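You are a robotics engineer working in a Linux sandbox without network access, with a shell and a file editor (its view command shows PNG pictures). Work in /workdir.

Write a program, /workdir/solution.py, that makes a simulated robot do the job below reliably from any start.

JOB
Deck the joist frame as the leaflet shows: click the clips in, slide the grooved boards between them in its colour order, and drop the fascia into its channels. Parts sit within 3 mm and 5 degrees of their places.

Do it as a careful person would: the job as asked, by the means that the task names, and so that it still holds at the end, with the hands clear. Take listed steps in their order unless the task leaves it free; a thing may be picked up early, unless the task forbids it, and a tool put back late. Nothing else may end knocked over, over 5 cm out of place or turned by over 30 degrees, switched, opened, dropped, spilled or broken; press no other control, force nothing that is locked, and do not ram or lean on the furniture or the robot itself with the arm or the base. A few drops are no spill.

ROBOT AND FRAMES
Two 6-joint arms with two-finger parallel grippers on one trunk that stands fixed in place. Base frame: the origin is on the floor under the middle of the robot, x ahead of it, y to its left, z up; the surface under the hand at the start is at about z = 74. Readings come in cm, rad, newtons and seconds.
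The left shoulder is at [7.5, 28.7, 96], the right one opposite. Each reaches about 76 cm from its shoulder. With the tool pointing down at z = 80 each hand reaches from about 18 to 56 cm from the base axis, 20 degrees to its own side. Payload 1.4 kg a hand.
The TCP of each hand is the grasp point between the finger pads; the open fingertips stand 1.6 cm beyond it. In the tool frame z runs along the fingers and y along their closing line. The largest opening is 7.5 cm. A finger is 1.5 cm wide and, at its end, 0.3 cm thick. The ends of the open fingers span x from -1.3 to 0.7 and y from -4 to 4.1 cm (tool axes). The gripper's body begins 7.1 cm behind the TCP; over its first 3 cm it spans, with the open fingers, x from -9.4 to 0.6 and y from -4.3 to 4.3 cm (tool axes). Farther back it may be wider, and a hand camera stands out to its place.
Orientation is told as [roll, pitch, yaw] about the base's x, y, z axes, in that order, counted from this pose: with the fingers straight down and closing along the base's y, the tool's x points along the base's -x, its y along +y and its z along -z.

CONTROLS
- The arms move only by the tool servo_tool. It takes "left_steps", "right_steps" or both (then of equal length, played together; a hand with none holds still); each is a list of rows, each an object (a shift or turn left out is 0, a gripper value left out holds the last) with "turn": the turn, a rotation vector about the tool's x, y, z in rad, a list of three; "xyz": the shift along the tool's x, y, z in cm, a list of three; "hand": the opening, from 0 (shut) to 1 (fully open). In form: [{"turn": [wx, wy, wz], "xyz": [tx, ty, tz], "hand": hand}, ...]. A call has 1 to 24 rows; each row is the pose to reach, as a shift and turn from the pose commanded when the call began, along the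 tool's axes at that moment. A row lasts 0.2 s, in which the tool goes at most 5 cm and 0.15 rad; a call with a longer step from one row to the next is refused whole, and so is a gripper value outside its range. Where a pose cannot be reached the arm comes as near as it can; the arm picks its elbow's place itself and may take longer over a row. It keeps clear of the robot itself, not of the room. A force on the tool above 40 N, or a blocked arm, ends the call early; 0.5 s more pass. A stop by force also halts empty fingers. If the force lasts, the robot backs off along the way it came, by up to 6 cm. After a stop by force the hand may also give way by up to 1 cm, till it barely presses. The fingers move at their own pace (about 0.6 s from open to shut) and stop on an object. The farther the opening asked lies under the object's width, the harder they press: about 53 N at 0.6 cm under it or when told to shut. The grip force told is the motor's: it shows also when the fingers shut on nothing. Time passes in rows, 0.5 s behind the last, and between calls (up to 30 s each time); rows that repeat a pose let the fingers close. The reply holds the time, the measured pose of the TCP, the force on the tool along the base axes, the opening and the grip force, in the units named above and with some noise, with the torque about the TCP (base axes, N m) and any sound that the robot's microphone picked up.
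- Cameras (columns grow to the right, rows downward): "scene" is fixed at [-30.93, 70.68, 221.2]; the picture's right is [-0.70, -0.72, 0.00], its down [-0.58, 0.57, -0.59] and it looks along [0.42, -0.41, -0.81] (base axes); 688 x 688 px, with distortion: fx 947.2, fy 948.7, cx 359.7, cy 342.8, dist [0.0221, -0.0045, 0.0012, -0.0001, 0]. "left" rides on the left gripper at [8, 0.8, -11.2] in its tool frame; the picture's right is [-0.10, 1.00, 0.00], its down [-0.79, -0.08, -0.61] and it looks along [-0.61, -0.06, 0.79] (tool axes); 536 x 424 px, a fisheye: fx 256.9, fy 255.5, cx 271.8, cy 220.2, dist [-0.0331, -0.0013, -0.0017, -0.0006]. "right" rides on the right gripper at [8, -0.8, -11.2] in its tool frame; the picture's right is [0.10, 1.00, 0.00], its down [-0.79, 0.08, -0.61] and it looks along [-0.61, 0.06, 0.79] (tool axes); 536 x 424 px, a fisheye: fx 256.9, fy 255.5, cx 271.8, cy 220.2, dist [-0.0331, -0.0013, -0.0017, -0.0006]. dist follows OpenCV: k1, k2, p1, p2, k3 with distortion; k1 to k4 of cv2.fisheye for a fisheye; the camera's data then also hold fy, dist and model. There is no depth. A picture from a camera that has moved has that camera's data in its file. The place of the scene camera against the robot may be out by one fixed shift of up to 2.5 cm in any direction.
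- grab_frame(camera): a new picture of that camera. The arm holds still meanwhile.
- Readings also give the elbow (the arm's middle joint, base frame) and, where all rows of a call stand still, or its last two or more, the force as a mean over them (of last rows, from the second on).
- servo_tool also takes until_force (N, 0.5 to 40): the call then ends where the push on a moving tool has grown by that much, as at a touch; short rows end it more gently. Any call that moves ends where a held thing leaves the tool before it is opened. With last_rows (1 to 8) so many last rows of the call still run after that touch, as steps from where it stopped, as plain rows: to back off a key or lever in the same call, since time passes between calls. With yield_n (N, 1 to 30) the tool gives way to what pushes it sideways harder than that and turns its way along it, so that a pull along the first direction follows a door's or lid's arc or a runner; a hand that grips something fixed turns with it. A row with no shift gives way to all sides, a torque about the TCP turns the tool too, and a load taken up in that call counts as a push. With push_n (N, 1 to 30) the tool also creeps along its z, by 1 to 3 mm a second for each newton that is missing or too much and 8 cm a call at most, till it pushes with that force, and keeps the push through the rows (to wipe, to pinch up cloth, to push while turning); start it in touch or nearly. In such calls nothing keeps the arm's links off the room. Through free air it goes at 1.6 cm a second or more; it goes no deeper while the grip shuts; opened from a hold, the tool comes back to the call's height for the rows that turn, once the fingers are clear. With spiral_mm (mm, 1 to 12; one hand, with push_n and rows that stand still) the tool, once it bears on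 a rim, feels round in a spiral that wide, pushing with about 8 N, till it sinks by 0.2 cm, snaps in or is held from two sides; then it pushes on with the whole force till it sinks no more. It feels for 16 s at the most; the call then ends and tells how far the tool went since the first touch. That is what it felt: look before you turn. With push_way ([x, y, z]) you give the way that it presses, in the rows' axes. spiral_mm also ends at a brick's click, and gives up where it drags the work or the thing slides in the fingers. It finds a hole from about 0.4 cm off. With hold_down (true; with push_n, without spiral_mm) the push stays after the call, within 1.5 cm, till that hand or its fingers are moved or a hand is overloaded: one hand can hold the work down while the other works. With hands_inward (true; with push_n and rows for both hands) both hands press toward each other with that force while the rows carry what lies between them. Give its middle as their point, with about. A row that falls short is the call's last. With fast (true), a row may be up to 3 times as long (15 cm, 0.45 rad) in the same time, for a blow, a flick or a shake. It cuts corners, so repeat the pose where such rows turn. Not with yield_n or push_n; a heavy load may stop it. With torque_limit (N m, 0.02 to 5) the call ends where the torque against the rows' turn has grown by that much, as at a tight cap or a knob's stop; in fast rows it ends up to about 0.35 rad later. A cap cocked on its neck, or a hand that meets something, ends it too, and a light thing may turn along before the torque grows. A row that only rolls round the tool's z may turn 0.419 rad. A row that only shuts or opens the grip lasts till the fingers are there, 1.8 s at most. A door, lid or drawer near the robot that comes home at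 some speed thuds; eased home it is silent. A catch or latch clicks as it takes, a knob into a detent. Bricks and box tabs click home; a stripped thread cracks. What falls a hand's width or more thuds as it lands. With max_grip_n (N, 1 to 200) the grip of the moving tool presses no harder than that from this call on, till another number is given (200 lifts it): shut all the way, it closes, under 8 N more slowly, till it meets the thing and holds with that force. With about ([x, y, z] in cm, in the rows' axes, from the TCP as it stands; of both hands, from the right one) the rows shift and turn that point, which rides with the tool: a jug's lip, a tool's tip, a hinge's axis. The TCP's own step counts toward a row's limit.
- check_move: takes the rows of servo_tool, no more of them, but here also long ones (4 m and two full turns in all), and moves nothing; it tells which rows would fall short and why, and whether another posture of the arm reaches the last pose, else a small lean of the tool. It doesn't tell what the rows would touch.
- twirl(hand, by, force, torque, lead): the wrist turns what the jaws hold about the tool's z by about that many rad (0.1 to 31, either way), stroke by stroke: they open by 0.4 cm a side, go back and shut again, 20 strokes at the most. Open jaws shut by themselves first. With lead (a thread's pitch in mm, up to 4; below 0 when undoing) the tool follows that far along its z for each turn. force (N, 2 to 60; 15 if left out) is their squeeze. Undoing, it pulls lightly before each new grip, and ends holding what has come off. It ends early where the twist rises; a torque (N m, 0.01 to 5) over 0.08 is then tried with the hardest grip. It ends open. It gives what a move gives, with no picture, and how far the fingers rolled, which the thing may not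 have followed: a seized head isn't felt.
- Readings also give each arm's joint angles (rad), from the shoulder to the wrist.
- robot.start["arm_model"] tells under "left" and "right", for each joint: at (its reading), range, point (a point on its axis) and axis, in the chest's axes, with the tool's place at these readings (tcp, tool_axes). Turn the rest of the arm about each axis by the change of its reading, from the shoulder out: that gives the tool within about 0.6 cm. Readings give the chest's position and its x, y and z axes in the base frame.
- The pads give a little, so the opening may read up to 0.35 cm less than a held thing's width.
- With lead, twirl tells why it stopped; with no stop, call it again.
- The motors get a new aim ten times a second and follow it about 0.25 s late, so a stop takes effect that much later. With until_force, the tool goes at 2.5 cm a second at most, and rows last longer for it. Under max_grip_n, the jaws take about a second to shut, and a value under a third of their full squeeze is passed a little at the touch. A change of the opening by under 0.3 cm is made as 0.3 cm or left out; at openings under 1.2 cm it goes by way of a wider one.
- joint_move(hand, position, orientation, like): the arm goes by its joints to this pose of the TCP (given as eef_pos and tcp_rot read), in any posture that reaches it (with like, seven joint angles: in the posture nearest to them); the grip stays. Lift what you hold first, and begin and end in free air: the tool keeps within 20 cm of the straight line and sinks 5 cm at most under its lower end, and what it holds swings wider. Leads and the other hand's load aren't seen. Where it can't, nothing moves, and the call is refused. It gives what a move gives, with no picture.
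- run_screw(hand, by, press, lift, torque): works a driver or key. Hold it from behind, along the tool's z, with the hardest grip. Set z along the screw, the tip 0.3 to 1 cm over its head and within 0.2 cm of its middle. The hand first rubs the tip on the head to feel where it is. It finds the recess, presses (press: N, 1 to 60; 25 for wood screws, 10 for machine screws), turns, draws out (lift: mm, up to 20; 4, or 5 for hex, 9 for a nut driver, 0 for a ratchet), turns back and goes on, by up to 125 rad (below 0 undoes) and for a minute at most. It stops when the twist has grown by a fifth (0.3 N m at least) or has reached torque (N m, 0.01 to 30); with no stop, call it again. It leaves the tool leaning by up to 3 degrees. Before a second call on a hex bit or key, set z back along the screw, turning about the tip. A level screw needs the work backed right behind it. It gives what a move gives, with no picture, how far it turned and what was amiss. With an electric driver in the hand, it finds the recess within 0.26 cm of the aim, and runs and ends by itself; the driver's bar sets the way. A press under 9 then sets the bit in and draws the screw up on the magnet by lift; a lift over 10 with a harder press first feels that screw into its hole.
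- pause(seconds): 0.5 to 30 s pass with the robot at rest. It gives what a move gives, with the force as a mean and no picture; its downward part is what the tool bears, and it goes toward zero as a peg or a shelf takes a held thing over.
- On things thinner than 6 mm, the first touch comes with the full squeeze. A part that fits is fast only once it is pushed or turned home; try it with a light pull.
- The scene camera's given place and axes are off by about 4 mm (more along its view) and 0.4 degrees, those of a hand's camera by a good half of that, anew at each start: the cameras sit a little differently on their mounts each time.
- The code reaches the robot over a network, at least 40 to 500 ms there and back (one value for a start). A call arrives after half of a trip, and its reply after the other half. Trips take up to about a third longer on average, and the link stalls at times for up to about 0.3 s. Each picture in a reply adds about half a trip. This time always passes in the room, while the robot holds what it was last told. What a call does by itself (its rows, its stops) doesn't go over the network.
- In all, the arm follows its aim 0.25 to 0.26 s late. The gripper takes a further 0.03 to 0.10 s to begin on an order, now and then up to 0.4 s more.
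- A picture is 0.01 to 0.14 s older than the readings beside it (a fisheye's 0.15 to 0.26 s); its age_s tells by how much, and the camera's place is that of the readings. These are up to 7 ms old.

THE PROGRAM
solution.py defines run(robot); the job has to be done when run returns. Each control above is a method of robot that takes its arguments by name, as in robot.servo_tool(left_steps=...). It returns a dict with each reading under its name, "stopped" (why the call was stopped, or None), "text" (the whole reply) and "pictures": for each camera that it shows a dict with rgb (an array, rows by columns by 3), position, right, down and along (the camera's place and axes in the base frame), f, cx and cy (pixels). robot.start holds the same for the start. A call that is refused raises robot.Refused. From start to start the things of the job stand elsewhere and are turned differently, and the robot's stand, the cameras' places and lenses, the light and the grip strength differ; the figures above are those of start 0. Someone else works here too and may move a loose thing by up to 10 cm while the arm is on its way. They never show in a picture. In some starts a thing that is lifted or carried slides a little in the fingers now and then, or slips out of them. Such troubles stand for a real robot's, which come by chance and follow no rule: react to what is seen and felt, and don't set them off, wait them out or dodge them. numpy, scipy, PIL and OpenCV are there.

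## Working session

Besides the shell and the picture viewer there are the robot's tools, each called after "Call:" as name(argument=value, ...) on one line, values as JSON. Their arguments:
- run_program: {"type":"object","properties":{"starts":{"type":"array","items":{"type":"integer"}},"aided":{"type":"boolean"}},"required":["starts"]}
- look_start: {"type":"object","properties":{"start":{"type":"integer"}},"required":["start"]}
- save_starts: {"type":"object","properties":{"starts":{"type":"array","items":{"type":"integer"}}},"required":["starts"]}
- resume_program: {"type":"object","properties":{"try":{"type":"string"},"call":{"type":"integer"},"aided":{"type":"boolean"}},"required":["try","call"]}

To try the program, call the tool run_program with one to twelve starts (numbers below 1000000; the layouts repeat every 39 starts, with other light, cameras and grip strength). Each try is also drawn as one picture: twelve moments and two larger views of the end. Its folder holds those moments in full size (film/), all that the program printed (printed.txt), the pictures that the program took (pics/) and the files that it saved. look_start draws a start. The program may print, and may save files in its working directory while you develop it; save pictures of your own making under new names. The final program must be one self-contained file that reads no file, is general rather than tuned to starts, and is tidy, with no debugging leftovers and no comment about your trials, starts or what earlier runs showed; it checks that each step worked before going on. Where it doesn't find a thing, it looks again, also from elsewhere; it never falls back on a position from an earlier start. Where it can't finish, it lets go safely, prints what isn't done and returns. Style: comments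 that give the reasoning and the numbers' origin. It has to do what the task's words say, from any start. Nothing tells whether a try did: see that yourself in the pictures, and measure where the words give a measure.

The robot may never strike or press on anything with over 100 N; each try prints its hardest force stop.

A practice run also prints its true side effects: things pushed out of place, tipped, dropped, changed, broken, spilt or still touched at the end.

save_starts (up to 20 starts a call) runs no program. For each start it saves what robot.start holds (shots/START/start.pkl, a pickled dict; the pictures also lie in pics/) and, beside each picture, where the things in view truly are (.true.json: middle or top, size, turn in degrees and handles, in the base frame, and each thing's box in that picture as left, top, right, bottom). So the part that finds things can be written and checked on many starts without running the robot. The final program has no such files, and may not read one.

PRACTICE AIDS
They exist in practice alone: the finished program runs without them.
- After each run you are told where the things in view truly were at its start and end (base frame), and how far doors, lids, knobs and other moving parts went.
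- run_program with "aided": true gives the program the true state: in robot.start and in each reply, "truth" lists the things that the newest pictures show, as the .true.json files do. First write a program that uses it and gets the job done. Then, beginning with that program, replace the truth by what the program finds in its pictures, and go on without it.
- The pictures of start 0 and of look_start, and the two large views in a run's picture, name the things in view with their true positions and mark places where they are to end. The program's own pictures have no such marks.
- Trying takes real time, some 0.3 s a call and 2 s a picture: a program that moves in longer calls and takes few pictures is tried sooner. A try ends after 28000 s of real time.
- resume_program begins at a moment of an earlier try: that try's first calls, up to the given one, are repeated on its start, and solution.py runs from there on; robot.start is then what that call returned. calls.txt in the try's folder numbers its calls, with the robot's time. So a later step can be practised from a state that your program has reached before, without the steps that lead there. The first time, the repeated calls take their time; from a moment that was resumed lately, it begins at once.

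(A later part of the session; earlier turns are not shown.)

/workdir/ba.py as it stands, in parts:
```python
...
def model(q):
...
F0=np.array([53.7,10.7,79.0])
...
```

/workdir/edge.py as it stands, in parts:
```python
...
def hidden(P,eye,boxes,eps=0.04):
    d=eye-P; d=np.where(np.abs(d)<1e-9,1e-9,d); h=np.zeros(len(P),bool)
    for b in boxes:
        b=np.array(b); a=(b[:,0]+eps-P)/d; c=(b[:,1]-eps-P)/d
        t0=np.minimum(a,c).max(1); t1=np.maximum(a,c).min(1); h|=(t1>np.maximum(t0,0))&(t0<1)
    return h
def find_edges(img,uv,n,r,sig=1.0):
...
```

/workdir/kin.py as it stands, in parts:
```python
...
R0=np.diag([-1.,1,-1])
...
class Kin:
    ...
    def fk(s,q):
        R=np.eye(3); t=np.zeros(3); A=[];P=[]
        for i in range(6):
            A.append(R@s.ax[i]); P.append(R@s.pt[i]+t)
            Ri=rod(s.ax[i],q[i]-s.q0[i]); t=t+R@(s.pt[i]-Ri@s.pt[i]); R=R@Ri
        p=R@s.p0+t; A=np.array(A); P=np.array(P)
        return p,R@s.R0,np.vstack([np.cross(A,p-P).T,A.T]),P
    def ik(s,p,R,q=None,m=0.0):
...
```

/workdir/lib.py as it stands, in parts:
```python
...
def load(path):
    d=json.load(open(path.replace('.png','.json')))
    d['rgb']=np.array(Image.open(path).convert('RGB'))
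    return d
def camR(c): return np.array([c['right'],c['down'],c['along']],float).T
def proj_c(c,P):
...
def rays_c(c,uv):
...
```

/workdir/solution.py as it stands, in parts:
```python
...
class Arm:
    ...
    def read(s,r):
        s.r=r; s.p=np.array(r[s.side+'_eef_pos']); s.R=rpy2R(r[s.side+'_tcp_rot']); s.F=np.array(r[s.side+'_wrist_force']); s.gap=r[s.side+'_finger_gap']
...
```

View /workdir/v/a.png

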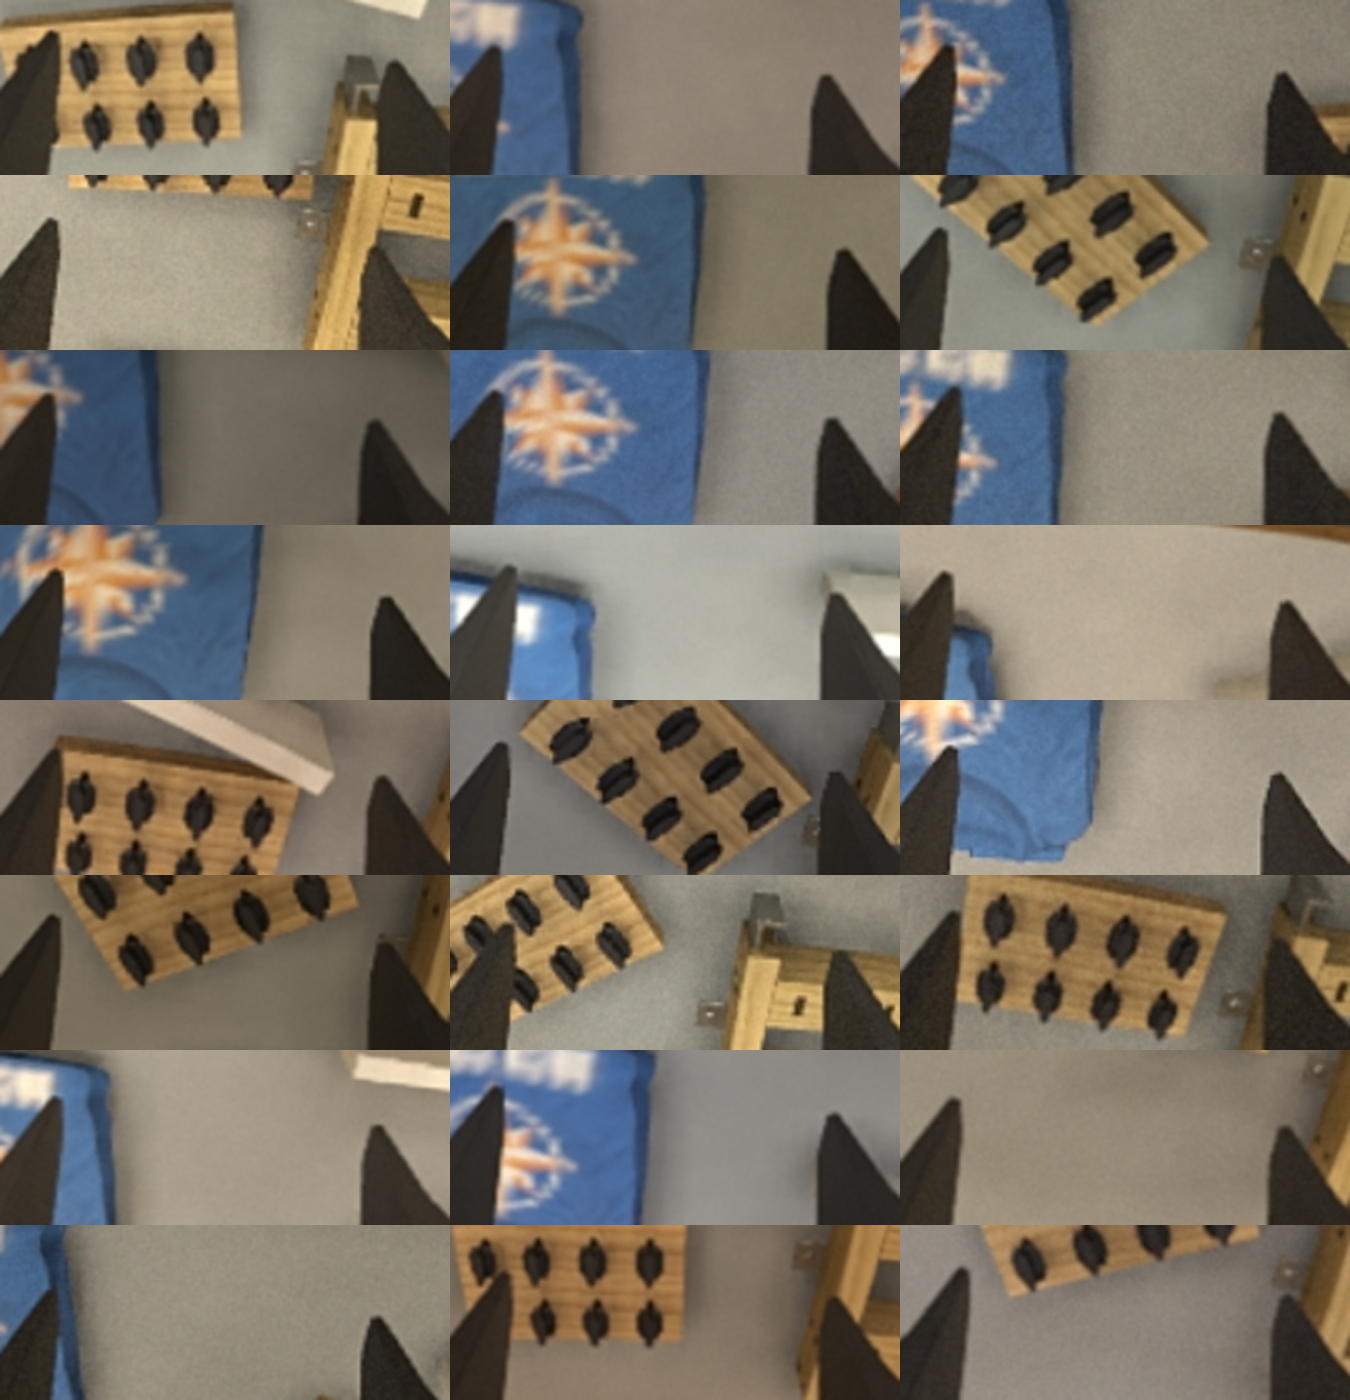

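```bash
cd /workdir; cat > st.py <<'E'
from edge import *
from kin import *
import ba as B
st=pickle.load(open('shots/4/start.pkl','rb')); K=Kin(st,'right')
L=[l for l in pickle.load(open('runs/006_start4/log.pkl','rb')) if l['tag']=='step']
P,D,Bx=B.model(B.par); F0=np.array([53.5,9.75,79.1]); dR=Rot.from_rotvec(np.radians([0.3,-2,-.4])).as_matrix(); dp=np.zeros(3)
np.set_printoptions(linewidth=200,suppress=True,precision=2)
for l in L:
    c=l['cam']; img=cv2.GaussianBlur(c['rgb'].astype(np.float32),(0,0),0.7)
    Rc=l['R'].T@camR(c); pc=l['R'].T@(c['position']-l['p'])
    R=dR@l['R']@Rc; p=l['p']+dp+dR@l['R']@pc-F0
    m=cv2.morphologyEx((img[...,0]<60).astype(np.uint8),cv2.MORPH_OPEN,np.ones((13,13))); m=cv2.dilate(m,np.ones((15,15)))
    for r in (12,8,5,3,2,2):
        uv=proj_c(c,(P-p)@R); t=proj_c(c,(P+.05*D-p)@R)-uv; t/=np.linalg.norm(t,axis=1)[:,None]; n=np.c_[-t[:,1],t[:,0]]
        s,g=find_edges(img,uv,n,r); ok=~hidden(P,p,Bx)&(g>10)&(m[np.clip(uv[:,1].astype(int),0,423),np.clip(uv[:,0].astype(int),0,535)]==0)
        tg=(uv+s[:,None]*n)[ok]
        res=least_squares(lambda y:((proj_c(c,(P[ok]-p-y[:3])@(Rot.from_rotvec(y[3:]*.05).as_matrix()@R))-tg)*n[ok]).sum(1),np.zeros(6),loss='cauchy',f_scale=r/4); y=res.x
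        p=p+y[:3]; R=Rot.from_rotvec(y[3:]*.05).as_matrix()@R
    Rt=R@Rc.T; dR=Rt@l['R'].T; dp=p+F0-Rt@pc-l['p']
    q=np.array(l['q'])[[0,1,3,4,5,6]]; pf,Rf,_,_=K.fk(q)
    qm,_=K.ik(l['p'],l['R'],q); qc,_=K.ik(l['cp'],l['cR'],q)
    print(l['cp'],'err',l['p']-l['cp'],'dq',((qm-qc)*1e3).round(0).astype(int),'q',(q*1e3).astype(int),'true-read',dp,np.degrees(Rot.from_matrix(dR).as_rotvec()),np.median(np.abs(res.fun)).round(2))
print(pf-l['p'])
E
python st.py | tail -29
```

```text
[49.   0.5 84. ] err [-0.1   0.09  0.34] dq [ 5 -7  0  5  7  0] q [ 675  831 1225  658 1894  600] true-read [ 0.28 -0.01  0.09] [ 0.29 -1.9  -0.33] 0.19
[49.   0.6 84. ] err [-0.14 -0.01  0.24] dq [ 4 -7  4  3  6 -1] q [ 675  834 1225  658 1894  600] true-read [ 0.3  -0.04  0.08] [ 0.29 -1.89 -0.35] 0.2
[49.   0.7 84. ] err [-0.11 -0.13  0.25] dq [  1 -10   8   1   5  -3] q [ 675  834 1223  658 1894  600] true-read [ 0.28 -0.01  0.08] [ 0.29 -1.89 -0.34] 0.19
[49.   0.9 84. ] err [-0.03 -0.08  0.17] dq [ 1 -8 10 -5  4 -5] q [ 677  843 1213  660 1894  602] true-read [ 0.34 -0.1   0.08] [ 0.31 -1.88 -0.39] 0.2
[49.   1.4 84. ] err [ 0.05 -0.1   0.19] dq [-1 -8  9 -8  0 -8] q [ 682  857 1185  672 1894  607] true-read [ 0.38 -0.15  0.05] [ 0.34 -1.87 -0.45] 0.2
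[49.   1.3 84. ] err [ 0.07 -0.02  0.2 ] dq [ 0 -5  3 -4  1 -6] q [ 682  857 1185  672 1894  607] true-read [ 0.35 -0.14  0.05] [ 0.37 -1.87 -0.41] 0.19
[49.   1.2 84. ] err [0.07 0.01 0.17] dq [ 1 -3  0 -1  3 -4] q [ 681  857 1187  672 1894  607] true-read [ 0.33 -0.07  0.04] [ 0.33 -1.85 -0.37] 0.19
[49.  1. 84.] err [ 0.02  0.03 -0.02] dq [ 1  4 -8  5  2 -3] q [ 679  855 1194  670 1894  607] true-read [0.26 0.01 0.06] [ 0.3  -1.85 -0.31] 0.2
[49.   0.5 84. ] err [-0.16 -0.1  -0.5 ] dq [ 2  9  2  0  4 -1] q [ 672  848 1227  654 1890  600] true-read [0.14 0.13 0.01] [ 0.16 -1.79 -0.22] 0.21
[49. -0. 84.] err [-0.1   0.   -0.43] dq [ 2 12 -6  5  3  1] q [ 665  836 1244  644 1888  595] true-read [0.22 0.02 0.06] [ 0.28 -1.87 -0.25] 0.21
[49.1 -0.  84. ] err [-0.15 -0.08 -0.42] dq [ 2  9 -1  4  5  1] q [ 663  836 1243  646 1887  593] true-read [0.2  0.01 0.05] [ 0.28 -1.88 -0.22] 0.2
[49.2 -0.  84. ] err [ 0.    0.04 -0.17] dq [ 2  7 -7  4  5  1] q [ 661  838 1234  646 1887  592] true-read [0.23 0.01 0.08] [ 0.26 -1.9  -0.27] 0.19
[49.4 -0.  84. ] err [-0.08 -0.01 -0.08] dq [ 2  0  4 -2  5  1] q [ 660  838 1230  646 1885  590] true-read [0.21 0.02 0.09] [ 0.27 -1.91 -0.26] 0.21
[49.9 -0.  84. ] err [0.07 0.17 0.27] dq [ 4 -4 -1 -3  7  3] q [ 654  850 1197  656 1885  585] true-read [0.17 0.03 0.12] [ 0.33 -1.9  -0.24] 0.2
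[49.8 -0.  84. ] err [0.12 0.17 0.26] dq [ 3 -1 -6  0  5  2] q [ 654  850 1197  656 1885  586] true-read [0.2  0.01 0.1 ] [ 0.33 -1.88 -0.22] 0.18
[49.7 -0.  84. ] err [0.09 0.14 0.14] dq [ 2  1 -7  1  4  1] q [ 656  850 1203  656 1885  585] true-read [ 0.25 -0.01  0.1 ] [ 0.31 -1.91 -0.3 ] 0.18
[49.5 -0.  84. ] err [ 0.07  0.04 -0.08] dq [ 1  6 -8  4  3 -2] q [ 656  848 1211  656 1885  586] true-read [ 0.29 -0.08  0.1 ] [ 0.29 -1.89 -0.35] 0.18
[49. -0. 84.] err [-0.03 -0.14 -0.48] dq [ -1  15 -10   9   1  -3] q [ 661  840 1239  649 1885  592] true-read [ 0.34 -0.15  0.06] [ 0.28 -1.87 -0.45] 0.2
[48.5 -0.  84. ] err [ 0.02 -0.12 -0.36] dq [ -2  13 -12  11  -2  -5] q [ 667  822 1267  639 1885  595] true-read [ 0.35 -0.15  0.04] [ 0.3  -1.84 -0.43] 0.21
[48.5 -0.  84.1] err [ 0.01 -0.03 -0.42] dq [ -1  14 -10   6  -1  -2] q [ 667  820 1267  639 1885  597] true-read [ 0.34 -0.14  0.07] [ 0.32 -1.88 -0.44] 0.21
[48.5 -0.  84.2] err [-0.01 -0.03 -0.4 ] dq [ 0 12 -6  3  0 -2] q [ 668  817 1269  637 1885  597] true-read [ 0.34 -0.12  0.06] [ 0.3  -1.89 -0.45] 0.19
[48.5 -0.  84.4] err [-0.05 -0.04 -0.56] dq [ 0 13 -4  0 -1 -2] q [ 668  817 1269  641 1885  599] true-read [ 0.34 -0.11  0.07] [ 0.29 -1.88 -0.44] 0.21
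[48.5 -0.  84.9] err [-0.06 -0.08 -0.63] dq [-1 13  1 -3 -1 -2] q [ 667  812 1260  654 1885  597] true-read [ 0.31 -0.14  0.06] [ 0.31 -1.92 -0.4 ] 0.18
[48.5 -0.  84.8] err [ 0.02 -0.05 -0.43] dq [-1 12 -6  2  0 -1] q [ 667  810 1258  654 1885  597] true-read [ 0.32 -0.07  0.05] [ 0.3  -1.85 -0.37] 0.18
[48.5 -0.  84.7] err [ 0.   -0.04 -0.36] dq [-1 11 -7  4  0 -1] q [ 667  812 1258  654 1885  597] true-read [ 0.33 -0.08  0.07] [ 0.3  -1.86 -0.39] 0.19
[48.5 -0.  84.5] err [ 0.01 -0.03 -0.18] dq [ -1   9 -11  10   0  -1] q [ 667  812 1260  653 1885  597] true-read [ 0.33 -0.08  0.08] [ 0.31 -1.86 -0.38] 0.21
[48.5 -0.  84. ] err [ 0.04 -0.02  0.15] dq [ -1   2 -11  12  -2  -2] q [ 667  812 1267  641 1885  599] true-read [ 0.33 -0.09  0.1 ] [ 0.33 -1.89 -0.36] 0.2
[48.5 -0.  83.5] err [0.06 0.04 0.4 ] dq [ 0 -4 -9 10 -1 -1] q [ 668  812 1279  625 1885  599] true-read [ 0.34 -0.12  0.11] [ 0.34 -1.9  -0.39] 0.2
[-0.02 -0.01 -0.07]
```

```bash
cd /workdir; cat > fing2.py <<'E'
from edge import *
from kin import R0
np.set_printoptions(linewidth=200,suppress=True,precision=2)
def mount(s):
    m=1 if s=='right' else -1
    R=Rot.from_matrix(np.array([[.097*m,.995,0],[-.787,.077*m,-.612],[-.609,.06*m,.791]]).T).as_matrix()
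    return R,np.array([7.95,-.78*m,-11.2])
L=[l for l in pickle.load(open('runs/006_start4/log.pkl','rb')) if l['tag']=='fing']
c=L[4]['cam']; R,p=mount('right')
def back(pts,ax,val):
    uv=(np.array(pts)-[720,0]+.5)/2-.5+[90,160]; r=rays_c(c,uv)@R.T; return p+r*((val-p[ax])/r[:,ax])[:,None]
ch=[(-1,back([(961,50),(959,95),(938,283)],1,-3.75)),(-1,back([(949,47),(915,95),(805,190),(770,245)],0,.45)),
    (1,back([(1219,72),(1212,100),(1207,340)],1,3.75)),(1,back([(1229,72),(1268,125),(1380,255)],0,.45))]
# inner chains: take depth from z rather than from the ill-conditioned plane
ch[0]=(-1,np.vstack([back([q],2,z) for q,z in zip([(961,50),(959,95),(938,283)],(1.6,.6,-4))]))
ch[2]=(1,np.vstack([back([q],2,z) for q,z in zip([(1219,72),(1212,100),(1207,340)],(1.6,.6,-5.5))]))
X=np.vstack([a for _,a in ch]); sg=np.concatenate([[s]*len(a) for s,a in ch]); seg=[(0,1),(1,2),(4,3),(5,4),(6,5),(8,7),(9,8),(10,11),(11,12)]
print(X)
V=[]
for i in range(42):
    st=pickle.load(open(f'shots/{i}/start.pkl','rb'))
    for s in ('left','right'): V.append(dict(c=st['pictures'][s],s=s,gap=st[s+'_finger_gap'],k=len(V)))
for l in L:
    if l['gap']>1: V.append(dict(c=l['cam'],s=l['side'],gap=l['gap'],k=8+(l['side']=='right')))
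for v in V: v['img']=cv2.GaussianBlur(v['c']['rgb'].astype(np.float32),(0,0),.7)
Y=np.zeros((84,6)); t=np.linspace(.15,.85,6)[:,None]
def pts(X,v,y):
    Z=X.copy(); Z[:,1]+=sg*(v['gap']-7.5)/2
    if v['s']=='left': Z[:,1]*=-1
    R,p=mount(v['s']); R=Rot.from_rotvec(y[3:]*.02).as_matrix()@R; p=p+y[:3]
    P=np.vstack([Z[a]+t*(Z[b]-Z[a]) for a,b in seg]); D=np.vstack([np.tile(Z[b]-Z[a],(6,1)) for a,b in seg])
    return proj_c(v['c'],(P-p)@R),proj_c(v['c'],(P+.01*D-p)@R)
X0=X.copy()
for r in (8,5,3,2,2,2):
    A=np.zeros((39+504,)*2); b=np.zeros(543); E=[]
    for v in V:
        y=Y[v['k']]; uv,u2=pts(X,v,y); d=u2-uv; d/=np.linalg.norm(d,axis=1)[:,None]; n=np.c_[-d[:,1],d[:,0]]
        s,g=find_edges(v['img'],uv,n,r); w=(g>15)/(1+(s/(r/3))**2)/.3**2; J=np.zeros((len(s),543)); E.append(s[g>15])
        for j in range(39):
            X2=X.copy(); X2.flat[j]+=.01; J[:,j]=((pts(X2,v,y)[0]-uv)*n).sum(1)/.01
        for j in range(6): J[:,39+6*v['k']+j]=((pts(X,v,y+np.eye(6)[j]*.01)[0]-uv)*n).sum(1)/.01
        A+=J.T@(w[:,None]*J); b+=J.T@(w*s)
    pr=np.r_[np.full(39,1/.4**2),np.full(504,1/.14**2)]; x=np.linalg.solve(A+np.diag(pr),b-pr*np.r_[(X-X0).ravel(),Y.ravel()])
    X+=x[:39].reshape(-1,3); Y+=x[39:].reshape(-1,6); print(np.median(np.abs(np.concatenate(E))))
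print(X); print(Y.std(0),Y[::2].mean(0),Y[1::2].mean(0),Y[8],Y[9])
E
python fing2.py
```

```text
[[ 0.36 -3.65  1.6 ]
 [-0.55 -3.54  0.6 ]
 [-3.25 -3.47 -4.  ]
 [ 0.45 -4.    1.58]
 [ 0.45 -4.35 -0.92]
 [ 0.45 -5.93 -4.58]
 [ 0.45 -6.12 -6.15]
 [ 0.35  4.05  1.6 ]
 [-0.02  3.7   0.6 ]
 [-2.88  3.28 -5.5 ]
 [ 0.45  4.33  1.5 ]
 [ 0.45  4.85 -1.02]
 [ 0.45  6.47 -5.47]]
2.5596643052995205
0.25049635767936707
0.11531168594956398
0.10294387117028236
0.09995090216398239
0.10029929131269455
[[ 0.26 -3.78  1.79]
 [-1.15 -3.75  1.04]
 [-4.47 -3.92 -2.98]
 [ 0.58 -4.02  1.59]
 [ 0.6  -4.5  -1.19]
 [ 0.52 -6.12 -4.9 ]
 [ 0.35 -6.27 -6.1 ]
 [ 0.33  3.82  1.73]
 [-0.75  3.74  1.39]
 [-5.04  3.97 -3.61]
 [ 0.64  4.01  1.44]
 [ 0.64  4.48 -1.2 ]
 [ 0.65  6.28 -5.55]]
[0.17 0.12 0.22 0.13 0.09 0.08] [ 0.02  0.   -0.   -0.06 -0.   -0.02] [-0.01  0.01 -0.01 -0.06 -0.   -0.02] [-0.06  0.08 -0.   -0.23  0.28 -0.03] [-0.09 -0.16  0.24  0.1   0.01 -0.11]
```

```bash
cd /workdir; mkdir -p src; cat > src/10_geom.py <<'E'
import cv2
import numpy as np
from scipy.spatial.transform import Rotation
import pickle  #DBG
np.set_printoptions(linewidth=200, suppress=True, precision=2)  #DBG
LOG = []  #DBG

# ---------------------------------------------------------------------------
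# Poses: 4x4 matrices, lengths in cm, angles in degrees unless said otherwise
# ---------------------------------------------------------------------------

inv = np.linalg.inv
norm = np.linalg.norm
DOWN = np.diag([-1.0, 1.0, -1.0])  # tool axes at roll = pitch = yaw = 0


class Setback(Exception):
    """A step did not work; the text says what was seen."""


def pose(p=(0, 0, 0), R=None):
    T = np.eye(4)
    T[:3, 3] = p
    if R is not None:
        T[:3, :3] = R
    return T


def shift(x=0.0, y=0.0, z=0.0):
    return pose((x, y, z))


def spin(roll=0.0, pitch=0.0, yaw=0.0):
    return pose(R=Rotation.from_euler('xyz', [roll, pitch, yaw], degrees=True).as_matrix())


def tool_at(p, lean=0.0, yaw=0.0):
    """Tool pose with the fingers leaning forward from the vertical by `lean`."""
    return pose(p) @ spin(0, -lean, yaw) @ pose(R=DOWN)


def turned(rotvec):
    return Rotation.from_rotvec(rotvec).as_matrix()


def rotvec(R):
    return Rotation.from_matrix(R[:3, :3]).as_rotvec()


def apply(T, points):
    return np.asarray(points, float) @ T[:3, :3].T + T[:3, 3]


def heading(T):
    return np.degrees(np.arctan2(T[1, 0], T[0, 0]))


def tilt(T):
    return np.degrees(np.arccos(np.clip(T[2, 2], -1, 1)))


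def corners(box):
    return np.array([(x, y, z) for x in box[0] for y in box[1] for z in box[2]], float)


def show(T):  #DBG
    return f"{T[:3, 3]} {Rotation.from_matrix(T[:3, :3]).as_euler('xyz', degrees=True)}"  #DBG


E
cat > src/20_vision.py <<'E'
# ---------------------------------------------------------------------------
# Seeing: the edges of a known shape are fitted to a hand camera's picture
# ---------------------------------------------------------------------------

# Colour mixes in which a thing's top face stands out from its sides and the table.
WOOD = (1.0, 0.0, -0.6)
LIGHT = (0.5, 0.35, 0.15)


class View:
    """One fisheye picture, with a mask of the pixels that the hand does not cover."""

    def __init__(self, picture):
        self.rgb = picture['rgb']
        self.colour = cv2.GaussianBlur(self.rgb.astype(np.float32), (0, 0), 0.7)
        self.focal = np.array([picture['f'], picture['fy']])
        self.centre = np.array([picture['cx'], picture['cy']])
        self.dist = np.array(picture['dist'], float)
        self.free = np.zeros(self.rgb.shape[:2], np.uint8)
        # The lens draws a disc of about one focal length in radius.
        cv2.circle(self.free, tuple(int(c) for c in self.centre), int(0.99 * picture['f']), 1, -1)
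        self.free[:3] = self.free[-3:] = 0

    def bend(self, angle):
        a2, k = angle * angle, self.dist
        return 1 + a2 * (k[0] + a2 * (k[1] + a2 * (k[2] + a2 * k[3])))

    def project(self, points):
        r = np.hypot(points[..., 0], points[..., 1]) + 1e-9
        angle = np.minimum(np.arctan2(r, points[..., 2]), 1.6)
        return points[..., :2] * (angle * self.bend(angle) / r)[..., None] * self.focal + self.centre

    def rays(self, pixels):
        xy = (np.asarray(pixels, float) - self.centre) / self.focal
        r = norm(xy, axis=-1, keepdims=True) + 1e-9
        angle = r
        for _ in range(6):
            angle = r / self.bend(angle)
        return np.concatenate([xy * np.sin(angle) / r, np.cos(angle)], axis=-1)

    def cover(self, points, margin=4):
        """Mask the convex outline of these points (camera frame) and a margin in pixels."""
        pairs = (points[:, None] + points[None]).reshape(-1, 3) / 2  # straight edges bulge in a fisheye
        hull = cv2.convexHull(self.project(pairs).astype(np.int32))
        cv2.fillConvexPoly(self.free, hull, 0)
        cv2.polylines(self.free, [hull], True, 0, 2 * margin + 1)

    def sees(self, pixels):
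        return sample(self.free, pixels, cv2.INTER_NEAREST) > 0

    def mix(self, tint):
        return self.colour @ np.float32(tint)


def sample(image, pixels, how=cv2.INTER_LINEAR):
    flat = np.asarray(pixels, np.float32).reshape(-1, 2)
    n = len(flat)
    grid = np.resize(flat, (n // 1000 + 1, 1000, 2))  # remap takes no side over 32767
    values = cv2.remap(image, grid, None, how).reshape((-1,) + image.shape[2:])[:n]
    return values.reshape(np.shape(pixels)[:-1] + image.shape[2:])


class Shape:
    """Sample points on a rigid thing's edges, and the boxes that can hide them.

    An edge is (start, end, bright, count); `bright` points from the edge into
    the side that looks brighter in `tint`.
    """

    def __init__(self, edges, tint, solids=()):
        points, along, bright = [], [], []
        for a, b, side, count in edges:
            a, b = np.array(a, float), np.array(b, float)
            for t in (np.arange(count) + 0.5) / count:
                points.append(a + t * (b - a))
                along.append((b - a) / norm(b - a))
                bright.append(side)
        self.points, self.along, self.bright = np.array(points), np.array(along), np.array(bright, float)
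        self.tint, self.solids = tint, list(solids)

    def outline(self, view, T):
        """Pixels of the samples, their normals towards the bright side, and which are in sight."""
        pixels = view.project(apply(T, self.points))
        along = view.project(apply(T, self.points + 0.02 * self.along)) - pixels
        normals = along[:, ::-1] * [-1, 1] / (norm(along, axis=1, keepdims=True) + 1e-9)
        side = view.project(apply(T, self.points + 0.02 * self.bright)) - pixels
        normals *= np.sign((normals * side).sum(1, keepdims=True) + 1e-12)
        return pixels, normals, view.sees(pixels) & ~behind(self.points, inv(T)[:3, 3], self.solids)


def behind(points, eye, boxes):
    """Which points are hidden from the eye by one of the boxes (shrunk so their own edges show)."""
    way = eye - points
    way[np.abs(way) < 1e-9] = 1e-9
    hidden = np.zeros(len(points), bool)
    for box in boxes:
        low, high = np.array(box, float).T
        a, b = (low + 0.03 - points) / way, (high - 0.03 - points) / way
        enter, leave = np.minimum(a, b).max(1), np.maximum(a, b).min(1)
        hidden |= (leave > np.maximum(enter, 0)) & (enter < 1)
    return hidden


def edge_offsets(image, pixels, normals, reach, weak=0.06):
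    """Offset in pixels along each normal to the clearest dark-to-bright step, and whether there is one."""
    steps = np.arange(-reach - 1.5, reach + 1.51, 0.5)
    across = normals[:, ::-1] * [-1.2, 1.2]
    lines = pixels[:, None] + steps[None, :, None] * normals[:, None]
    profile = sum(sample(image, lines + k * across[:, None], cv2.INTER_CUBIC) for k in (-1, 0, 1)) / 3
    rise, steps = profile[:, 4:] - profile[:, :-4], steps[2:-2]
    mid = rise[:, 1:-1]
    peaks = (mid >= rise[:, :-2]) & (mid >= rise[:, 2:]) & (mid > weak * (np.abs(profile[:, 3:-3]) + 25))
    merit = np.where(peaks, np.sqrt(np.abs(mid)) * np.exp(-0.5 * (steps[1:-1] / reach) ** 2), 0)
    rows, k = np.arange(len(pixels)), merit.argmax(1) + 1
    a, b, c = rise[rows, k - 1], rise[rows, k], rise[rows, k + 1]
    return steps[k] + 0.25 * (a - c) / np.minimum(a - 2 * b + c, -1e-6), merit.max(1) > 0


def nudged(T, step):
    return T @ pose(step[:3], turned(step[3:]))


class Fit:
    """A shape's pose in the camera frame; `share` of the `count` samples in sight lie on an edge."""

    def __init__(self, T, share, count):
        self.T, self.share, self.count = T, share, count


def refine(view, shape, guess, slack, reaches=(6, 4, 3, 2, 2), start=None):
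    """Gauss-Newton fit of a pose to the picture's edges.

    `slack` holds the expected errors of the guess along (cm) and about
    (degrees) the shape's own axes; they settle what the edges leave open.
    """
    image = view.mix(shape.tint)
    prior = 1 / np.r_[slack[:3], np.radians(slack[3:])] ** 2
    T = guess if start is None else start
    for reach in reaches:
        pixels, normals, seen = shape.outline(view, T)
        offsets, found = edge_offsets(image, pixels, normals, reach)
        slope = np.stack([((view.project(apply(T, shape.points + 0.01 * axis)) - pixels) * normals).sum(1) / 0.01
                          for axis in np.eye(3)], 1)
        J = np.hstack([slope, np.cross(shape.points, slope)])
        drift = inv(guess) @ T
        drift = np.r_[drift[:3, 3], rotvec(drift)]
        step = np.zeros(6)
        for scale in (reach, reach / 2, reach / 4, reach / 4):
            # Edges are good to about 0.5 px; far outliers count next to nothing.
            weight = (seen & found) / (1 + ((offsets - J @ step) / scale) ** 2) ** 2 / 0.5 ** 2
            step = np.linalg.solve(J.T @ (weight[:, None] * J) + np.diag(prior), J.T @ (weight * offsets) - prior * drift)
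        T = nudged(T, step)
    hits = seen & found & (np.abs(offsets - J @ step) < 0.9)
    return Fit(T, hits.sum() / max(seen.sum(), 1), int(seen.sum()))


def search(view, shape, guess, slack, radius=24, starts=1):
    """Like refine, but first slides the outline over the picture by up to `radius` pixels.

    Further starts are drawn from the slack, for guesses that are off in scale or turn too.
    """
    image = cv2.GaussianBlur(view.mix(shape.tint), (0, 0), 1.5)
    slope = np.dstack(np.gradient(image)[::-1]) / (np.abs(image)[..., None] + 25) * view.free[..., None]
    span = np.arange(-radius, radius + 1, 2.0)
    slides = np.stack(np.meshgrid(span, span), -1).reshape(-1, 2)
    draws = np.random.default_rng(0).normal(size=(starts, 6)) * np.r_[slack[:3], np.radians(slack[3:])]
    draws[0] = 0
    fits = []
    for draw in draws:
        T = nudged(guess, draw)
        pixels, normals, seen = shape.outline(view, T)
        if seen.sum() < 8:
            continue
        pixels, normals = pixels[seen], normals[seen]
        merit = np.tanh((sample(slope, pixels + slides[:, None]) * normals).sum(2) / 0.04).sum(1)
        slide = slides[np.argmax(merit * (1 - 0.1 * (slides ** 2).sum(1) / radius ** 2))]
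        before, after = view.rays(pixels.mean(0)), view.rays(pixels.mean(0) + slide)
        T = pose((after - before) * norm(apply(T, shape.points[seen].mean(0)))) @ T
        fits.append(refine(view, shape, guess, slack, (8, 6, 4, 3, 2, 2), T))
    return max(fits, key=lambda fit: fit.share * fit.count, default=Fit(guess, 0.0, 0))


E
cat > src/30_parts.py <<'E'
# ---------------------------------------------------------------------------
# The kit's measures, taken from pictures of it from several sides
# ---------------------------------------------------------------------------

TABLE = 74.0
# Frame axes: origin on the joists' top amid the eight slots, x towards the back stop, y to the left.
FRAME_HEIGHT = 5.0
JOIST_X, JOIST_HALF = 5.0, 1.91
SLOT_YS = (9.6, 3.2, -3.2, -9.6)
SLOT_HALF = (0.8, 0.3)
RAIL_IN, RAIL_OUT, RAIL_FRONT, RAIL_BACK = 11.52, 13.67, -8.55, 10.45
STOP_X, STOP_TOP = 8.55, 2.9
# Holder axes: origin amid its top, x along the clips' fins.
HOLDER_BOX = ((-5, 5), (-8, 8), (-2, 0))
HOLDER_SEATS = [(x, y) for x in (-2.5, 2.5) for y in (5.7, 1.9, -1.9, -5.7)]
# Clip axes: origin where the fin stands on the wood, x along the fin.
CLIP_TOP, CLIP_TENON = 2.45, 1.2


def clip_solids(x, y, z=0.0):
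    """Boxes round a standing clip's fin and wings, with 1.5 mm to spare."""
    return [((x - 1.45, x + 1.45), (y - 0.45, y + 0.45), (z - 0.2, z + CLIP_TOP + 0.15)),
            ((x - 1.45, x + 1.45), (y - 1.1, y + 1.1), (z + 0.95, z + 1.55))]


def frame_shape(extra_solids=()):
    edges, solids = [], list(extra_solids)
    for x in (-JOIST_X, JOIST_X):
        solids.append(((x - JOIST_HALF, x + JOIST_HALF), (-RAIL_IN, RAIL_IN), (-FRAME_HEIGHT, 0)))
        for s in (-1, 1):
            edges.append(((x + s * JOIST_HALF, -RAIL_IN, 0), (x + s * JOIST_HALF, RAIL_IN, 0), (-s, 0, 0), 30))
            for y in SLOT_YS:
                dx, dy = s * SLOT_HALF[0], s * SLOT_HALF[1]
                edges.append(((x - 0.6, y + dy, 0), (x + 0.6, y + dy, 0), (0, s, 0), 4))
                edges.append(((x + dx, y - 0.1, 0), (x + dx, y + 0.1, 0), (s, 0, 0), 1))
    for s in (-1, 1):
        inner, outer = s * RAIL_IN, s * RAIL_OUT
        solids.append(((RAIL_FRONT, RAIL_BACK), sorted((inner, outer)), (-FRAME_HEIGHT, 0)))
        edges += [((RAIL_FRONT, outer, 0), (RAIL_BACK, outer, 0), (0, -s, 0), 30),
                  ((-3, inner, 0), (3, inner, 0), (0, s, 0), 10),
                  ((RAIL_FRONT, inner, 0), (-7, inner, 0), (0, s, 0), 3),
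                  ((RAIL_FRONT, inner, 0), (RAIL_FRONT, outer, 0), (1, 0, 0), 5),
                  ((STOP_X, inner, STOP_TOP), (RAIL_BACK, inner, STOP_TOP), (0, -s, 0), 3)]
    solids.append(((STOP_X, RAIL_BACK), (-RAIL_IN, RAIL_IN), (-FRAME_HEIGHT, STOP_TOP)))
    edges.append(((STOP_X, -RAIL_IN, STOP_TOP), (STOP_X, RAIL_IN, STOP_TOP), (1, 0, 0), 24))
    return Shape(edges, WOOD, solids)


def top_edges(box, per_cm):
    (x0, x1), (y0, y1), (_, z) = box
    nx, ny = max(3, int(per_cm * (x1 - x0))), max(3, int(per_cm * (y1 - y0)))
    return [((x0, y0, z), (x1, y0, z), (0, 1, 0), nx), ((x0, y1, z), (x1, y1, z), (0, -1, 0), nx),
            ((x0, y0, z), (x0, y1, z), (1, 0, 0), ny), ((x1, y0, z), (x1, y1, z), (-1, 0, 0), ny)]


def holder_shape(filled):
    return Shape(top_edges(HOLDER_BOX, 3), WOOD, [box for seat in filled for box in clip_solids(*seat)])


# Outline of the open right gripper as its camera sees it (tool axes; the left one is its mirror
# image): per finger the pad's far edge and the outer edge, each from the tip back.
FINGER_OUTLINES = {
    -1: ([(0.26, -3.78, 1.79), (-1.15, -3.75, 1.04), (-4.47, -3.92, -2.98)],
         [(0.58, -4.02, 1.59), (0.60, -4.50, -1.19), (0.52, -6.12, -4.90), (0.35, -6.27, -6.10)]),
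    1: ([(0.33, 3.82, 1.73), (-0.75, 3.74, 1.39), (-5.04, 3.97, -3.61)],
        [(0.64, 4.01, 1.44), (0.64, 4.48, -1.20), (0.65, 6.28, -5.55)])}
FULL_GAP = 7.5


def finger_lines(mirror, gap):
    """Per finger: its side (+-1 along the tool's y) and both outlines at this opening."""
    for side, lines in FINGER_OUTLINES.items():
        closing = (0, side * (gap - FULL_GAP) / 2, 0)
        yield side * mirror, [(np.array(line) + closing) * (1, mirror, 1) for line in lines]


def finger_shape(mirror, gap):
    edges = []
    for side, lines in finger_lines(mirror, gap):
        for line, bright in zip(lines, (-side, side)):
            for a, b in zip(line, line[1:]):
                edges.append((a + 0.1 * (b - a), b - 0.1 * (b - a), (0, bright, 0), 8))
    return Shape(edges, LIGHT)


E
cat > src/40_hand.py <<'E'
# ---------------------------------------------------------------------------
# Arms and hands
# ---------------------------------------------------------------------------

JOINTS = [0, 1, 3, 4, 5, 6]  # the third of the seven readings is a dummy


class Arm:
    """The arm's kinematics, from the model that the robot gives at the start."""

    def __init__(self, start, side):
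        model = start['arm_model'][side]
        chest = pose(start['chest position'], np.array(start['chest axes']).T)
        self.home = np.array(model['at'])[JOINTS]
        self.axes = np.array(model['axis'])[JOINTS] @ chest[:3, :3].T
        self.axes /= norm(self.axes, axis=1, keepdims=True)
        self.pivots = apply(chest, np.array(model['point'])[JOINTS])
        self.limits = np.array(model['range'])[JOINTS].T
        self.tool = chest @ pose(model['tcp'], turned(rotvec(np.array(model['tool_axes']).T)))

    def forward(self, joints):
        """Tool pose and its Jacobian."""
        T, axes, pivots = np.eye(4), [], []
        for axis, pivot, R in zip(self.axes, self.pivots, turned(self.axes * (joints - self.home)[:, None])):
            axes.append(T[:3, :3] @ axis)
            pivots.append(apply(T, pivot))
            T = T @ pose(pivot - R @ pivot, R)
        T = T @ self.tool
        return T, np.vstack([np.cross(axes, T[:3, 3] - pivots).T, np.transpose(axes)])

    def solve(self, target, joints=None):
        """Joint angles for a tool pose, or None if it is out of reach."""
        joints = self.home if joints is None else joints
        scale = np.array([1, 1, 1, 20, 20, 20.0])  # a radian counts like the hand's length
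        for _ in range(40):
            T, J = self.forward(joints)
            miss = np.r_[target[:3, 3] - T[:3, 3], rotvec(target[:3, :3] @ T[:3, :3].T)] * scale
            if norm(miss) < 0.005:
                return joints
            J = J * scale[:, None]
            step = J.T @ np.linalg.solve(J @ J.T + 0.2 * np.eye(6), miss)
            joints = np.clip(joints + step * min(1, 0.4 / np.abs(step).max()), *self.limits)
        return None

    def reaches(self, target, elbow=0.45):
        """In reach with the elbow still bent by that much (rad) and no joint at its stop."""
        joints = self.solve(target)
        return joints is not None and joints[2] > elbow and \
            np.all(joints > self.limits[0] + 0.06) and np.all(joints < self.limits[1] - 0.06)


class Hand:
    """One hand. Poses given to it are true ones: `offset` and `twist` turn readings into them."""

    def __init__(self, robot, side):
        self.robot, self.side = robot, side
        self.mirror = 1 if side == 'right' else -1
        self.arm = Arm(robot.start, side)
        self.offset, self.twist = np.zeros(3), np.eye(3)
        self.note(robot.start)
        self.aim = self.reading
        picture = robot.start['pictures'][side]
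        axes = np.array([picture[name] for name in ('right', 'down', 'along')]).T
        self.mount = inv(self.reading) @ pose(picture['position'], turned(rotvec(axes)))

    def note(self, reply):
        R = Rotation.from_euler('xyz', reply[self.side + '_tcp_rot']).as_matrix() @ DOWN
        self.reading = pose(reply[self.side + '_eef_pos'], R)
        self.joints = np.array(reply[self.side + '_joint angles'])[JOINTS]
        self.force = np.array(reply[self.side + '_wrist_force'])
        self.gap = reply[self.side + '_finger_gap']
        self.reply = reply

    @property
    def pose(self):
        return pose(self.reading[:3, 3] + self.offset, self.twist @ self.reading[:3, :3])

    @property
    def camera(self):
        return self.pose @ self.mount

    def as_read(self, T):
        return pose(T[:3, 3] - self.offset, self.twist.T @ T[:3, :3])

    def correct(self, true_camera):
        """Take over where a picture showed the camera to be."""
        T = true_camera @ inv(self.mount)
        self.offset = T[:3, 3] - self.reading[:3, 3]
        self.twist = T[:3, :3] @ self.reading[:3, :3].T

    def send(self, aims, gap=None, **options):
        """One call through these commanded poses; tells whether it ran to its end."""
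        rows = []
        for aim in aims:
            step = inv(self.aim) @ aim
            rows.append({'xyz': step[:3, 3].tolist(), 'turn': rotvec(step).tolist()})
            if gap is not None:
                rows[-1]['hand'] = gap / FULL_GAP
        self.note(self.robot.servo_tool(**{self.side + '_steps': rows}, **options))
        # A call that is cut short leaves the command about where the tool stands.
        lag = inv(aims[-1]) @ self.reading
        whole = not self.reply['stopped'] and 'short' not in self.reply['text']
        self.aim = aims[-1] if whole else self.reading
        extra = [t for t in self.reply['text'].split('\n') if not t.startswith(('left_', 'right_', 'time_s', 'chest', 'left joints', 'right joints'))]  #DBG
        print(f"   {self.side[0]} t={self.reply['time_s']} n={len(rows)} at {self.pose[:3, 3]} lag {self.reading[:3, 3] - aims[-1][:3, 3]} F {self.force} gap {self.gap} {options or ''} {self.reply['stopped'] or ''} {extra or ''}")  #DBG
        return whole

    def follow(self, aims, gap=None, pace=3.5, rest=1, **options):
        """Go through commanded poses in straight lines at `pace` cm a row, then rest some rows."""
        rows, last = [], self.aim
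        for aim in aims:
            way, turn = aim[:3, 3] - last[:3, 3], rotvec(aim[:3, :3] @ last[:3, :3].T)
            count = max(1, int(np.ceil(max(norm(way) / pace, norm(turn) / 0.13))))
            rows += [pose(last[:3, 3] + way * k / count, turned(turn * k / count) @ last[:3, :3])
                     for k in range(1, count + 1)]
            last = aim
        rows += [last] * rest
        return all(self.send(rows[k:k + 24], gap, **options) for k in range(0, len(rows), 24))

    def move(self, *targets, **options):
        return self.follow([self.as_read(T) for T in targets], **options)

    def grip(self, gap, **options):
        return self.send([self.aim] * 3, gap, **options)

    def look(self, masked=True):
        picture = self.robot.grab_frame(camera=self.side)['pictures'][self.side]
        view = View(picture)
        if masked:
            to_camera = inv(self.mount)
            for _, lines in finger_lines(self.mirror, self.gap):
                for part in (slice(0, 2), slice(1, None)):
                    view.cover(apply(to_camera, np.vstack([line[part] for line in lines])))
            # The carriage and the body behind it.
            view.cover(apply(to_camera, corners(((-4, 0.7), (-6.5, 6.5), (-14, -5.6)))))
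        LOG.append(dict(side=self.side, picture=picture, reading=self.reading, pose=self.pose, mount=self.mount, gap=self.gap, t=self.reply['time_s']))  #DBG
        print(f'   pic {len(LOG) - 1} {self.side}')  #DBG
        return view

    def calibrate(self):
        """The camera sits some 2 mm off its given place; its view of the open fingers tells how."""
        view = self.look(masked=False)
        # Turned about the camera, so that the slack stays a shift of 2 mm and a turn of 0.2 degrees.
        shape = finger_shape(self.mirror, self.gap)
        shape.points = shape.points - self.mount[:3, 3]
        to_eye = pose(self.mount[:3, 3])
        fit = search(view, shape, inv(self.mount) @ to_eye, (0.2, 0.2, 0.2, 0.2, 0.2, 0.2), radius=10)
        print('calib', self.side, fit.share, fit.count, show(to_eye @ inv(fit.T)))  #DBG
        if fit.share > 0.6:
            self.mount = to_eye @ inv(fit.T)
        return fit.share > 0.6


E
cat > build.sh <<'E'
#!/bin/bash
# usage: build.sh [experiment.py]   (debug build)
cd /workdir; cat src/[0-9]*.py > core.py; cp core.py solution.py
if [ -n "$1" ]; then cat $1 >> solution.py; fi
python -c "import ast;ast.parse(open('solution.py').read())"
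E
chmod +x build.sh
cat > x3.py <<'E'
def run(robot):
    try: run2(robot)
    finally: pickle.dump(LOG,open('log.pkl','wb'))
def run2(robot):
    L=Hand(robot,'left'); R=Hand(robot,'right')
    L.move(tool_at((36,30,99),45),rest=2); L.calibrate()
    R.move(tool_at((38,-25,97),45),rest=2); R.calibrate()
    H=shift(52.9,-21.5,76)@spin(yaw=11)
    hs=holder_shape(HOLDER_SEATS)
    def sight():
        nonlocal H
        v=R.look(); f=search(v,hs,inv(R.camera)@H,(1,1,1,3,3,3),starts=4)
        R.correct(H@inv(f.T)); print('holder',f.share,f.count,R.offset,np.degrees(rotvec(R.twist)),'tip',show(inv(H)@R.pose@shift(.1,0,1.6)))
    seat=H@shift(-2.5,5.7,0)
    G=lambda z: seat@tool_at((0,0,z),25)@shift(-.1,0,-1.6)
    R.move(G(8),gap=1.8,rest=2); sight()
    R.move(G(3.5),rest=2); sight()
    for k in range(3):
        R.follow([pose(R.aim[:3,3]+G(3.2 if k<1 else 1.7)[:3,3]-R.pose[:3,3],R.as_read(G(3))[:3,:3])],rest=2); sight()
    R.grip(0); sight()
    R.move(G(5),pace=1,rest=2); sight()
    R.move(G(12),tool_at((42,-3,90),25),rest=2); R.look()
    for yaw,lean,p in ((-90,45,(42,5,91.5)),(-70,45,(40,4.5,91.5)),(-90,30,(42,4,91))):
        L.move(tool_at(np.array(p)+(0,6,0),lean,yaw),tool_at(p,lean,yaw),rest=2); L.look()
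    robot.grab_frame(camera='scene')
    L.move(tool_at((42,14,93),30,-90),tool_at((36,30,99),45))
    F=shift(53.5,9.75,79); fs=frame_shape()
    held=inv(G(1.7))@seat
    def sightf():
        v=R.look(); v.cover(apply(inv(R.mount)@held,corners(((-1.3,1.3),(-1,1),(-1.2,2.5)))))
        f=search(v,fs,inv(R.camera)@F,(1,1,1,3,3,3),starts=4)
        R.correct(F@inv(f.T)); print('frame',f.share,f.count,R.offset,np.degrees(rotvec(R.twist)),'clip',show(inv(slot)@R.pose@held))
    slot=F@shift(-5,-9.6,0)
    S=lambda z: slot@shift(0,0,z)@inv(held)
    R.move(S(5),rest=2); sightf()
    R.move(S(2.2),rest=2); sightf()
    for k in range(3):
        R.follow([pose(R.aim[:3,3]+S(1.6)[:3,3]-R.pose[:3,3],R.as_read(S(3))[:3,:3])],rest=2); sightf()
    for k in range(9):
        R.follow([shift(0,0,-.4)@R.aim],rest=2); sightf()
    R.grip(1.8); sightf()
    R.move(S(4),rest=2); sightf()
E
./build.sh x3.py
```

```text
(no output)
```

Call:
run_program(starts=[4], aided=true)

```text
start 4: the program ran to its end; ended at 55 s after 60 calls; force stops 0; side effects: none; picture: runs/007_start4/film.png
truly, at the start (base frame, cm): grey grooved board middle [55.1, 32.5, 75.2], turned -78.0 degrees; beige grooved board middle [64.8, 42.7, 75.2], turned -98.0 degrees; red grooved board middle [35.0, 32.4, 75.2], turned -1.0 degrees; white fascia board middle [27.4, -7.6, 77.7], turned -90.0 degrees; black deck clip middle [49.3, -16.4, 76.6], turned -79.0 degrees; black deck clip middle [50.1, -20.2, 76.6], turned -79.0 degrees; black deck clip middle [50.8, -23.9, 76.6], turned -79.0 degrees; black deck clip middle [51.6, -27.6, 76.6], turned -79.0 degrees; black deck clip middle [54.2, -15.5, 76.6], turned -79.0 degrees; black deck clip middle [55.0, -19.2, 76.6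], turned -79.0 degrees; black deck clip middle [55.7, -22.9, 76.6], turned -79.0 degrees; black deck clip middle [56.5, -26.6, 76.6], turned -79.0 degrees; folded blue t-shirt middle [44.7, -55.2, 77.1], turned -89.0 degrees; folded blue t-shirt middle [45.0, -54.8, 75.0], turned -91.0 degrees
truly, at the end (base frame, cm): grey grooved board middle [55.1, 32.5, 75.2], turned -78.0 degrees; beige grooved board middle [64.8, 42.7, 75.2], turned -98.0 degrees; red grooved board middle [35.0, 32.4, 75.2], turned -1.0 degrees; white fascia board middle [27.4, -7.6, 77.7], turned -90.0 degrees; black deck clip middle [52.5, 4.8, 74.8], turned 89.0 degrees; black deck clip middle [49.9, -20.3, 76.6], turned -78.0 degrees; black deck clip middle [50.7, -24.0, 76.6], turned -78.0 degrees; black deck clip middle [51.5, -27.7, 76.6], turned -78.0 degrees; black deck clip middle [53.9, -15.5, 76.6], turned -78.0 degrees; black deck clip middle [54.7, -19.2, 76.6], turned -78.0 degrees; black deck clip middle [55.5, -22.9, 76.6], turned -78.0 degrees; black deck clip middle [56.4, -26.6, 76.6], turned -78.0 degrees; clip holder middle [52.7, -21.6, 75.0], turned -78.0 degrees; deck leaflet middle [80.0, 5.6, 87.3], turned -89.0 degrees; orange border piece middle [47.2, 58.9, 75.1], turned -1.0 degrees; brown border piece middle [47.2, 65.5, 75.1], turned 1.0 degrees
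ic 17 right
frame 0.9629629629629629 270 [0.12 0.12 0.07] [ 0.55 -1.88 -0.11] clip [-0.    0.01  1.51] [-0.1   0.14  0.3 ]
   r t=40.7 n=3 at [48.02  0.19 83.44] lag [-0.09  0.1   0.29] F [0.  0.6 1.8] gap 0.56   
   pic 18 right
frame 0.966542750929368 269 [0.09 0.13 0.1 ] [ 0.57 -1.89 -0.16] clip [0.08 0.06 1.28] [ 0.09 -0.1   0.26]
   r t=42.1 n=3 at [48.    0.2  83.46] lag [-0.08  0.1   0.68] F [0.2 0.3 2.2] gap 0.56   
   pic 19 right
frame 0.966542750929368 269 [0.08 0.13 0.12] [ 0.57 -1.91 -0.05] clip [0.08 0.06 1.28] [ 0.09 -0.12  0.25]
   r t=43.5 n=3 at [47.99  0.21 83.45] lag [-0.08  0.11  1.05] F [1.  0.3 4.8] gap 0.56   
   pic 20 right
frame 0.9739776951672863 269 [0.08 0.12 0.14] [ 0.58 -1.93 -0.05] clip [0.09 0.06 1.28] [ 0.1  -0.14  0.25]
   r t=44.8 n=3 at [47.99  0.2  83.47] lag [-0.08  0.11  1.45] F [1.5 1.5 6.4] gap 0.56   
   pic 21 right
frame 0.9703703703703703 270 [0.09 0.13 0.15] [ 0.57 -1.9  -0.05] clip [0.09 0.07 1.29] [ 0.09 -0.17  0.25]
   r t=46.2 n=3 at [47.98  0.22 83.44] lag [-0.1   0.12  1.81] F [0.1 2.  9.7] gap 0.56   
   pic 22 right
frame 0.9703703703703703 270 [0.11 0.12 0.18] [ 0.6  -1.95 -0.04] clip [0.1  0.07 1.28] [ 0.12 -0.22  0.26]
   r t=47.6 n=3 at [48.    0.22 83.48] lag [-0.1   0.13  2.22] F [1.2 2.3 9.8] gap 0.56   
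   pic 23 right
frame 0.9703703703703703 270 [0.12 0.11 0.17] [ 0.54 -1.91 -0.1 ] clip [0.11 0.08 1.28] [ 0.16 -0.29  0.25]
   r t=49.0 n=3 at [48.02  0.21 83.45] lag [-0.09  0.13  2.6 ] F [ 1.1  1.7 11.2] gap 0.56   
   pic 24 right
frame 0.9703703703703703 270 [0.1  0.12 0.19] [ 0.59 -2.02 -0.12] clip [0.11 0.08 1.28] [ 0.21 -0.4   0.23]
   r t=50.4 n=3 at [48.    0.23 83.45] lag [-0.09  0.14  2.98] F [ 0.3  1.2 11.5] gap 0.56   
   pic 25 right
frame 0.9703703703703703 270 [0.11 0.11 0.21] [ 0.65 -1.99 -0.11] clip [0.12 0.09 1.28] [ 0.28 -0.48  0.24]
   r t=51.7 n=3 at [48.05  0.25 83.46] lag [-0.05  0.17  3.37] F [-1.6  0.6 12.6] gap 0.56   
   pic 26 right
frame 0.966789667896679 271 [0.11 0.1  0.21] [ 0.64 -1.91 -0.07] clip [0.18 0.12 1.28] [ 0.36 -0.63  0.33]
   r t=53.7 n=3 at [47.94  0.22 83.52] lag [-0.16  0.15  3.43] F [0.4 1.5 0.2] gap 1.76   
   pic 27 right
frame 0.9580152671755725 262 [0.14 0.05 0.07] [ 0.62 -1.94 -0.16] clip [0.08 0.03 1.2 ] [ 0.24 -0.43  0.36]
   r t=55.3 n=4 at [47.71 -0.03 85.44] lag [-0.2  -0.18 -0.75] F [-0.8 -0.6 -0.2] gap 1.76   
   pic 28 right
frame 0.9736842105263158 266 [0.15 0.05 0.02] [ 0.56 -1.83 -0.35] clip [-0.23 -0.21  3.2 ] [-0.55  0.53 -0.04]
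```

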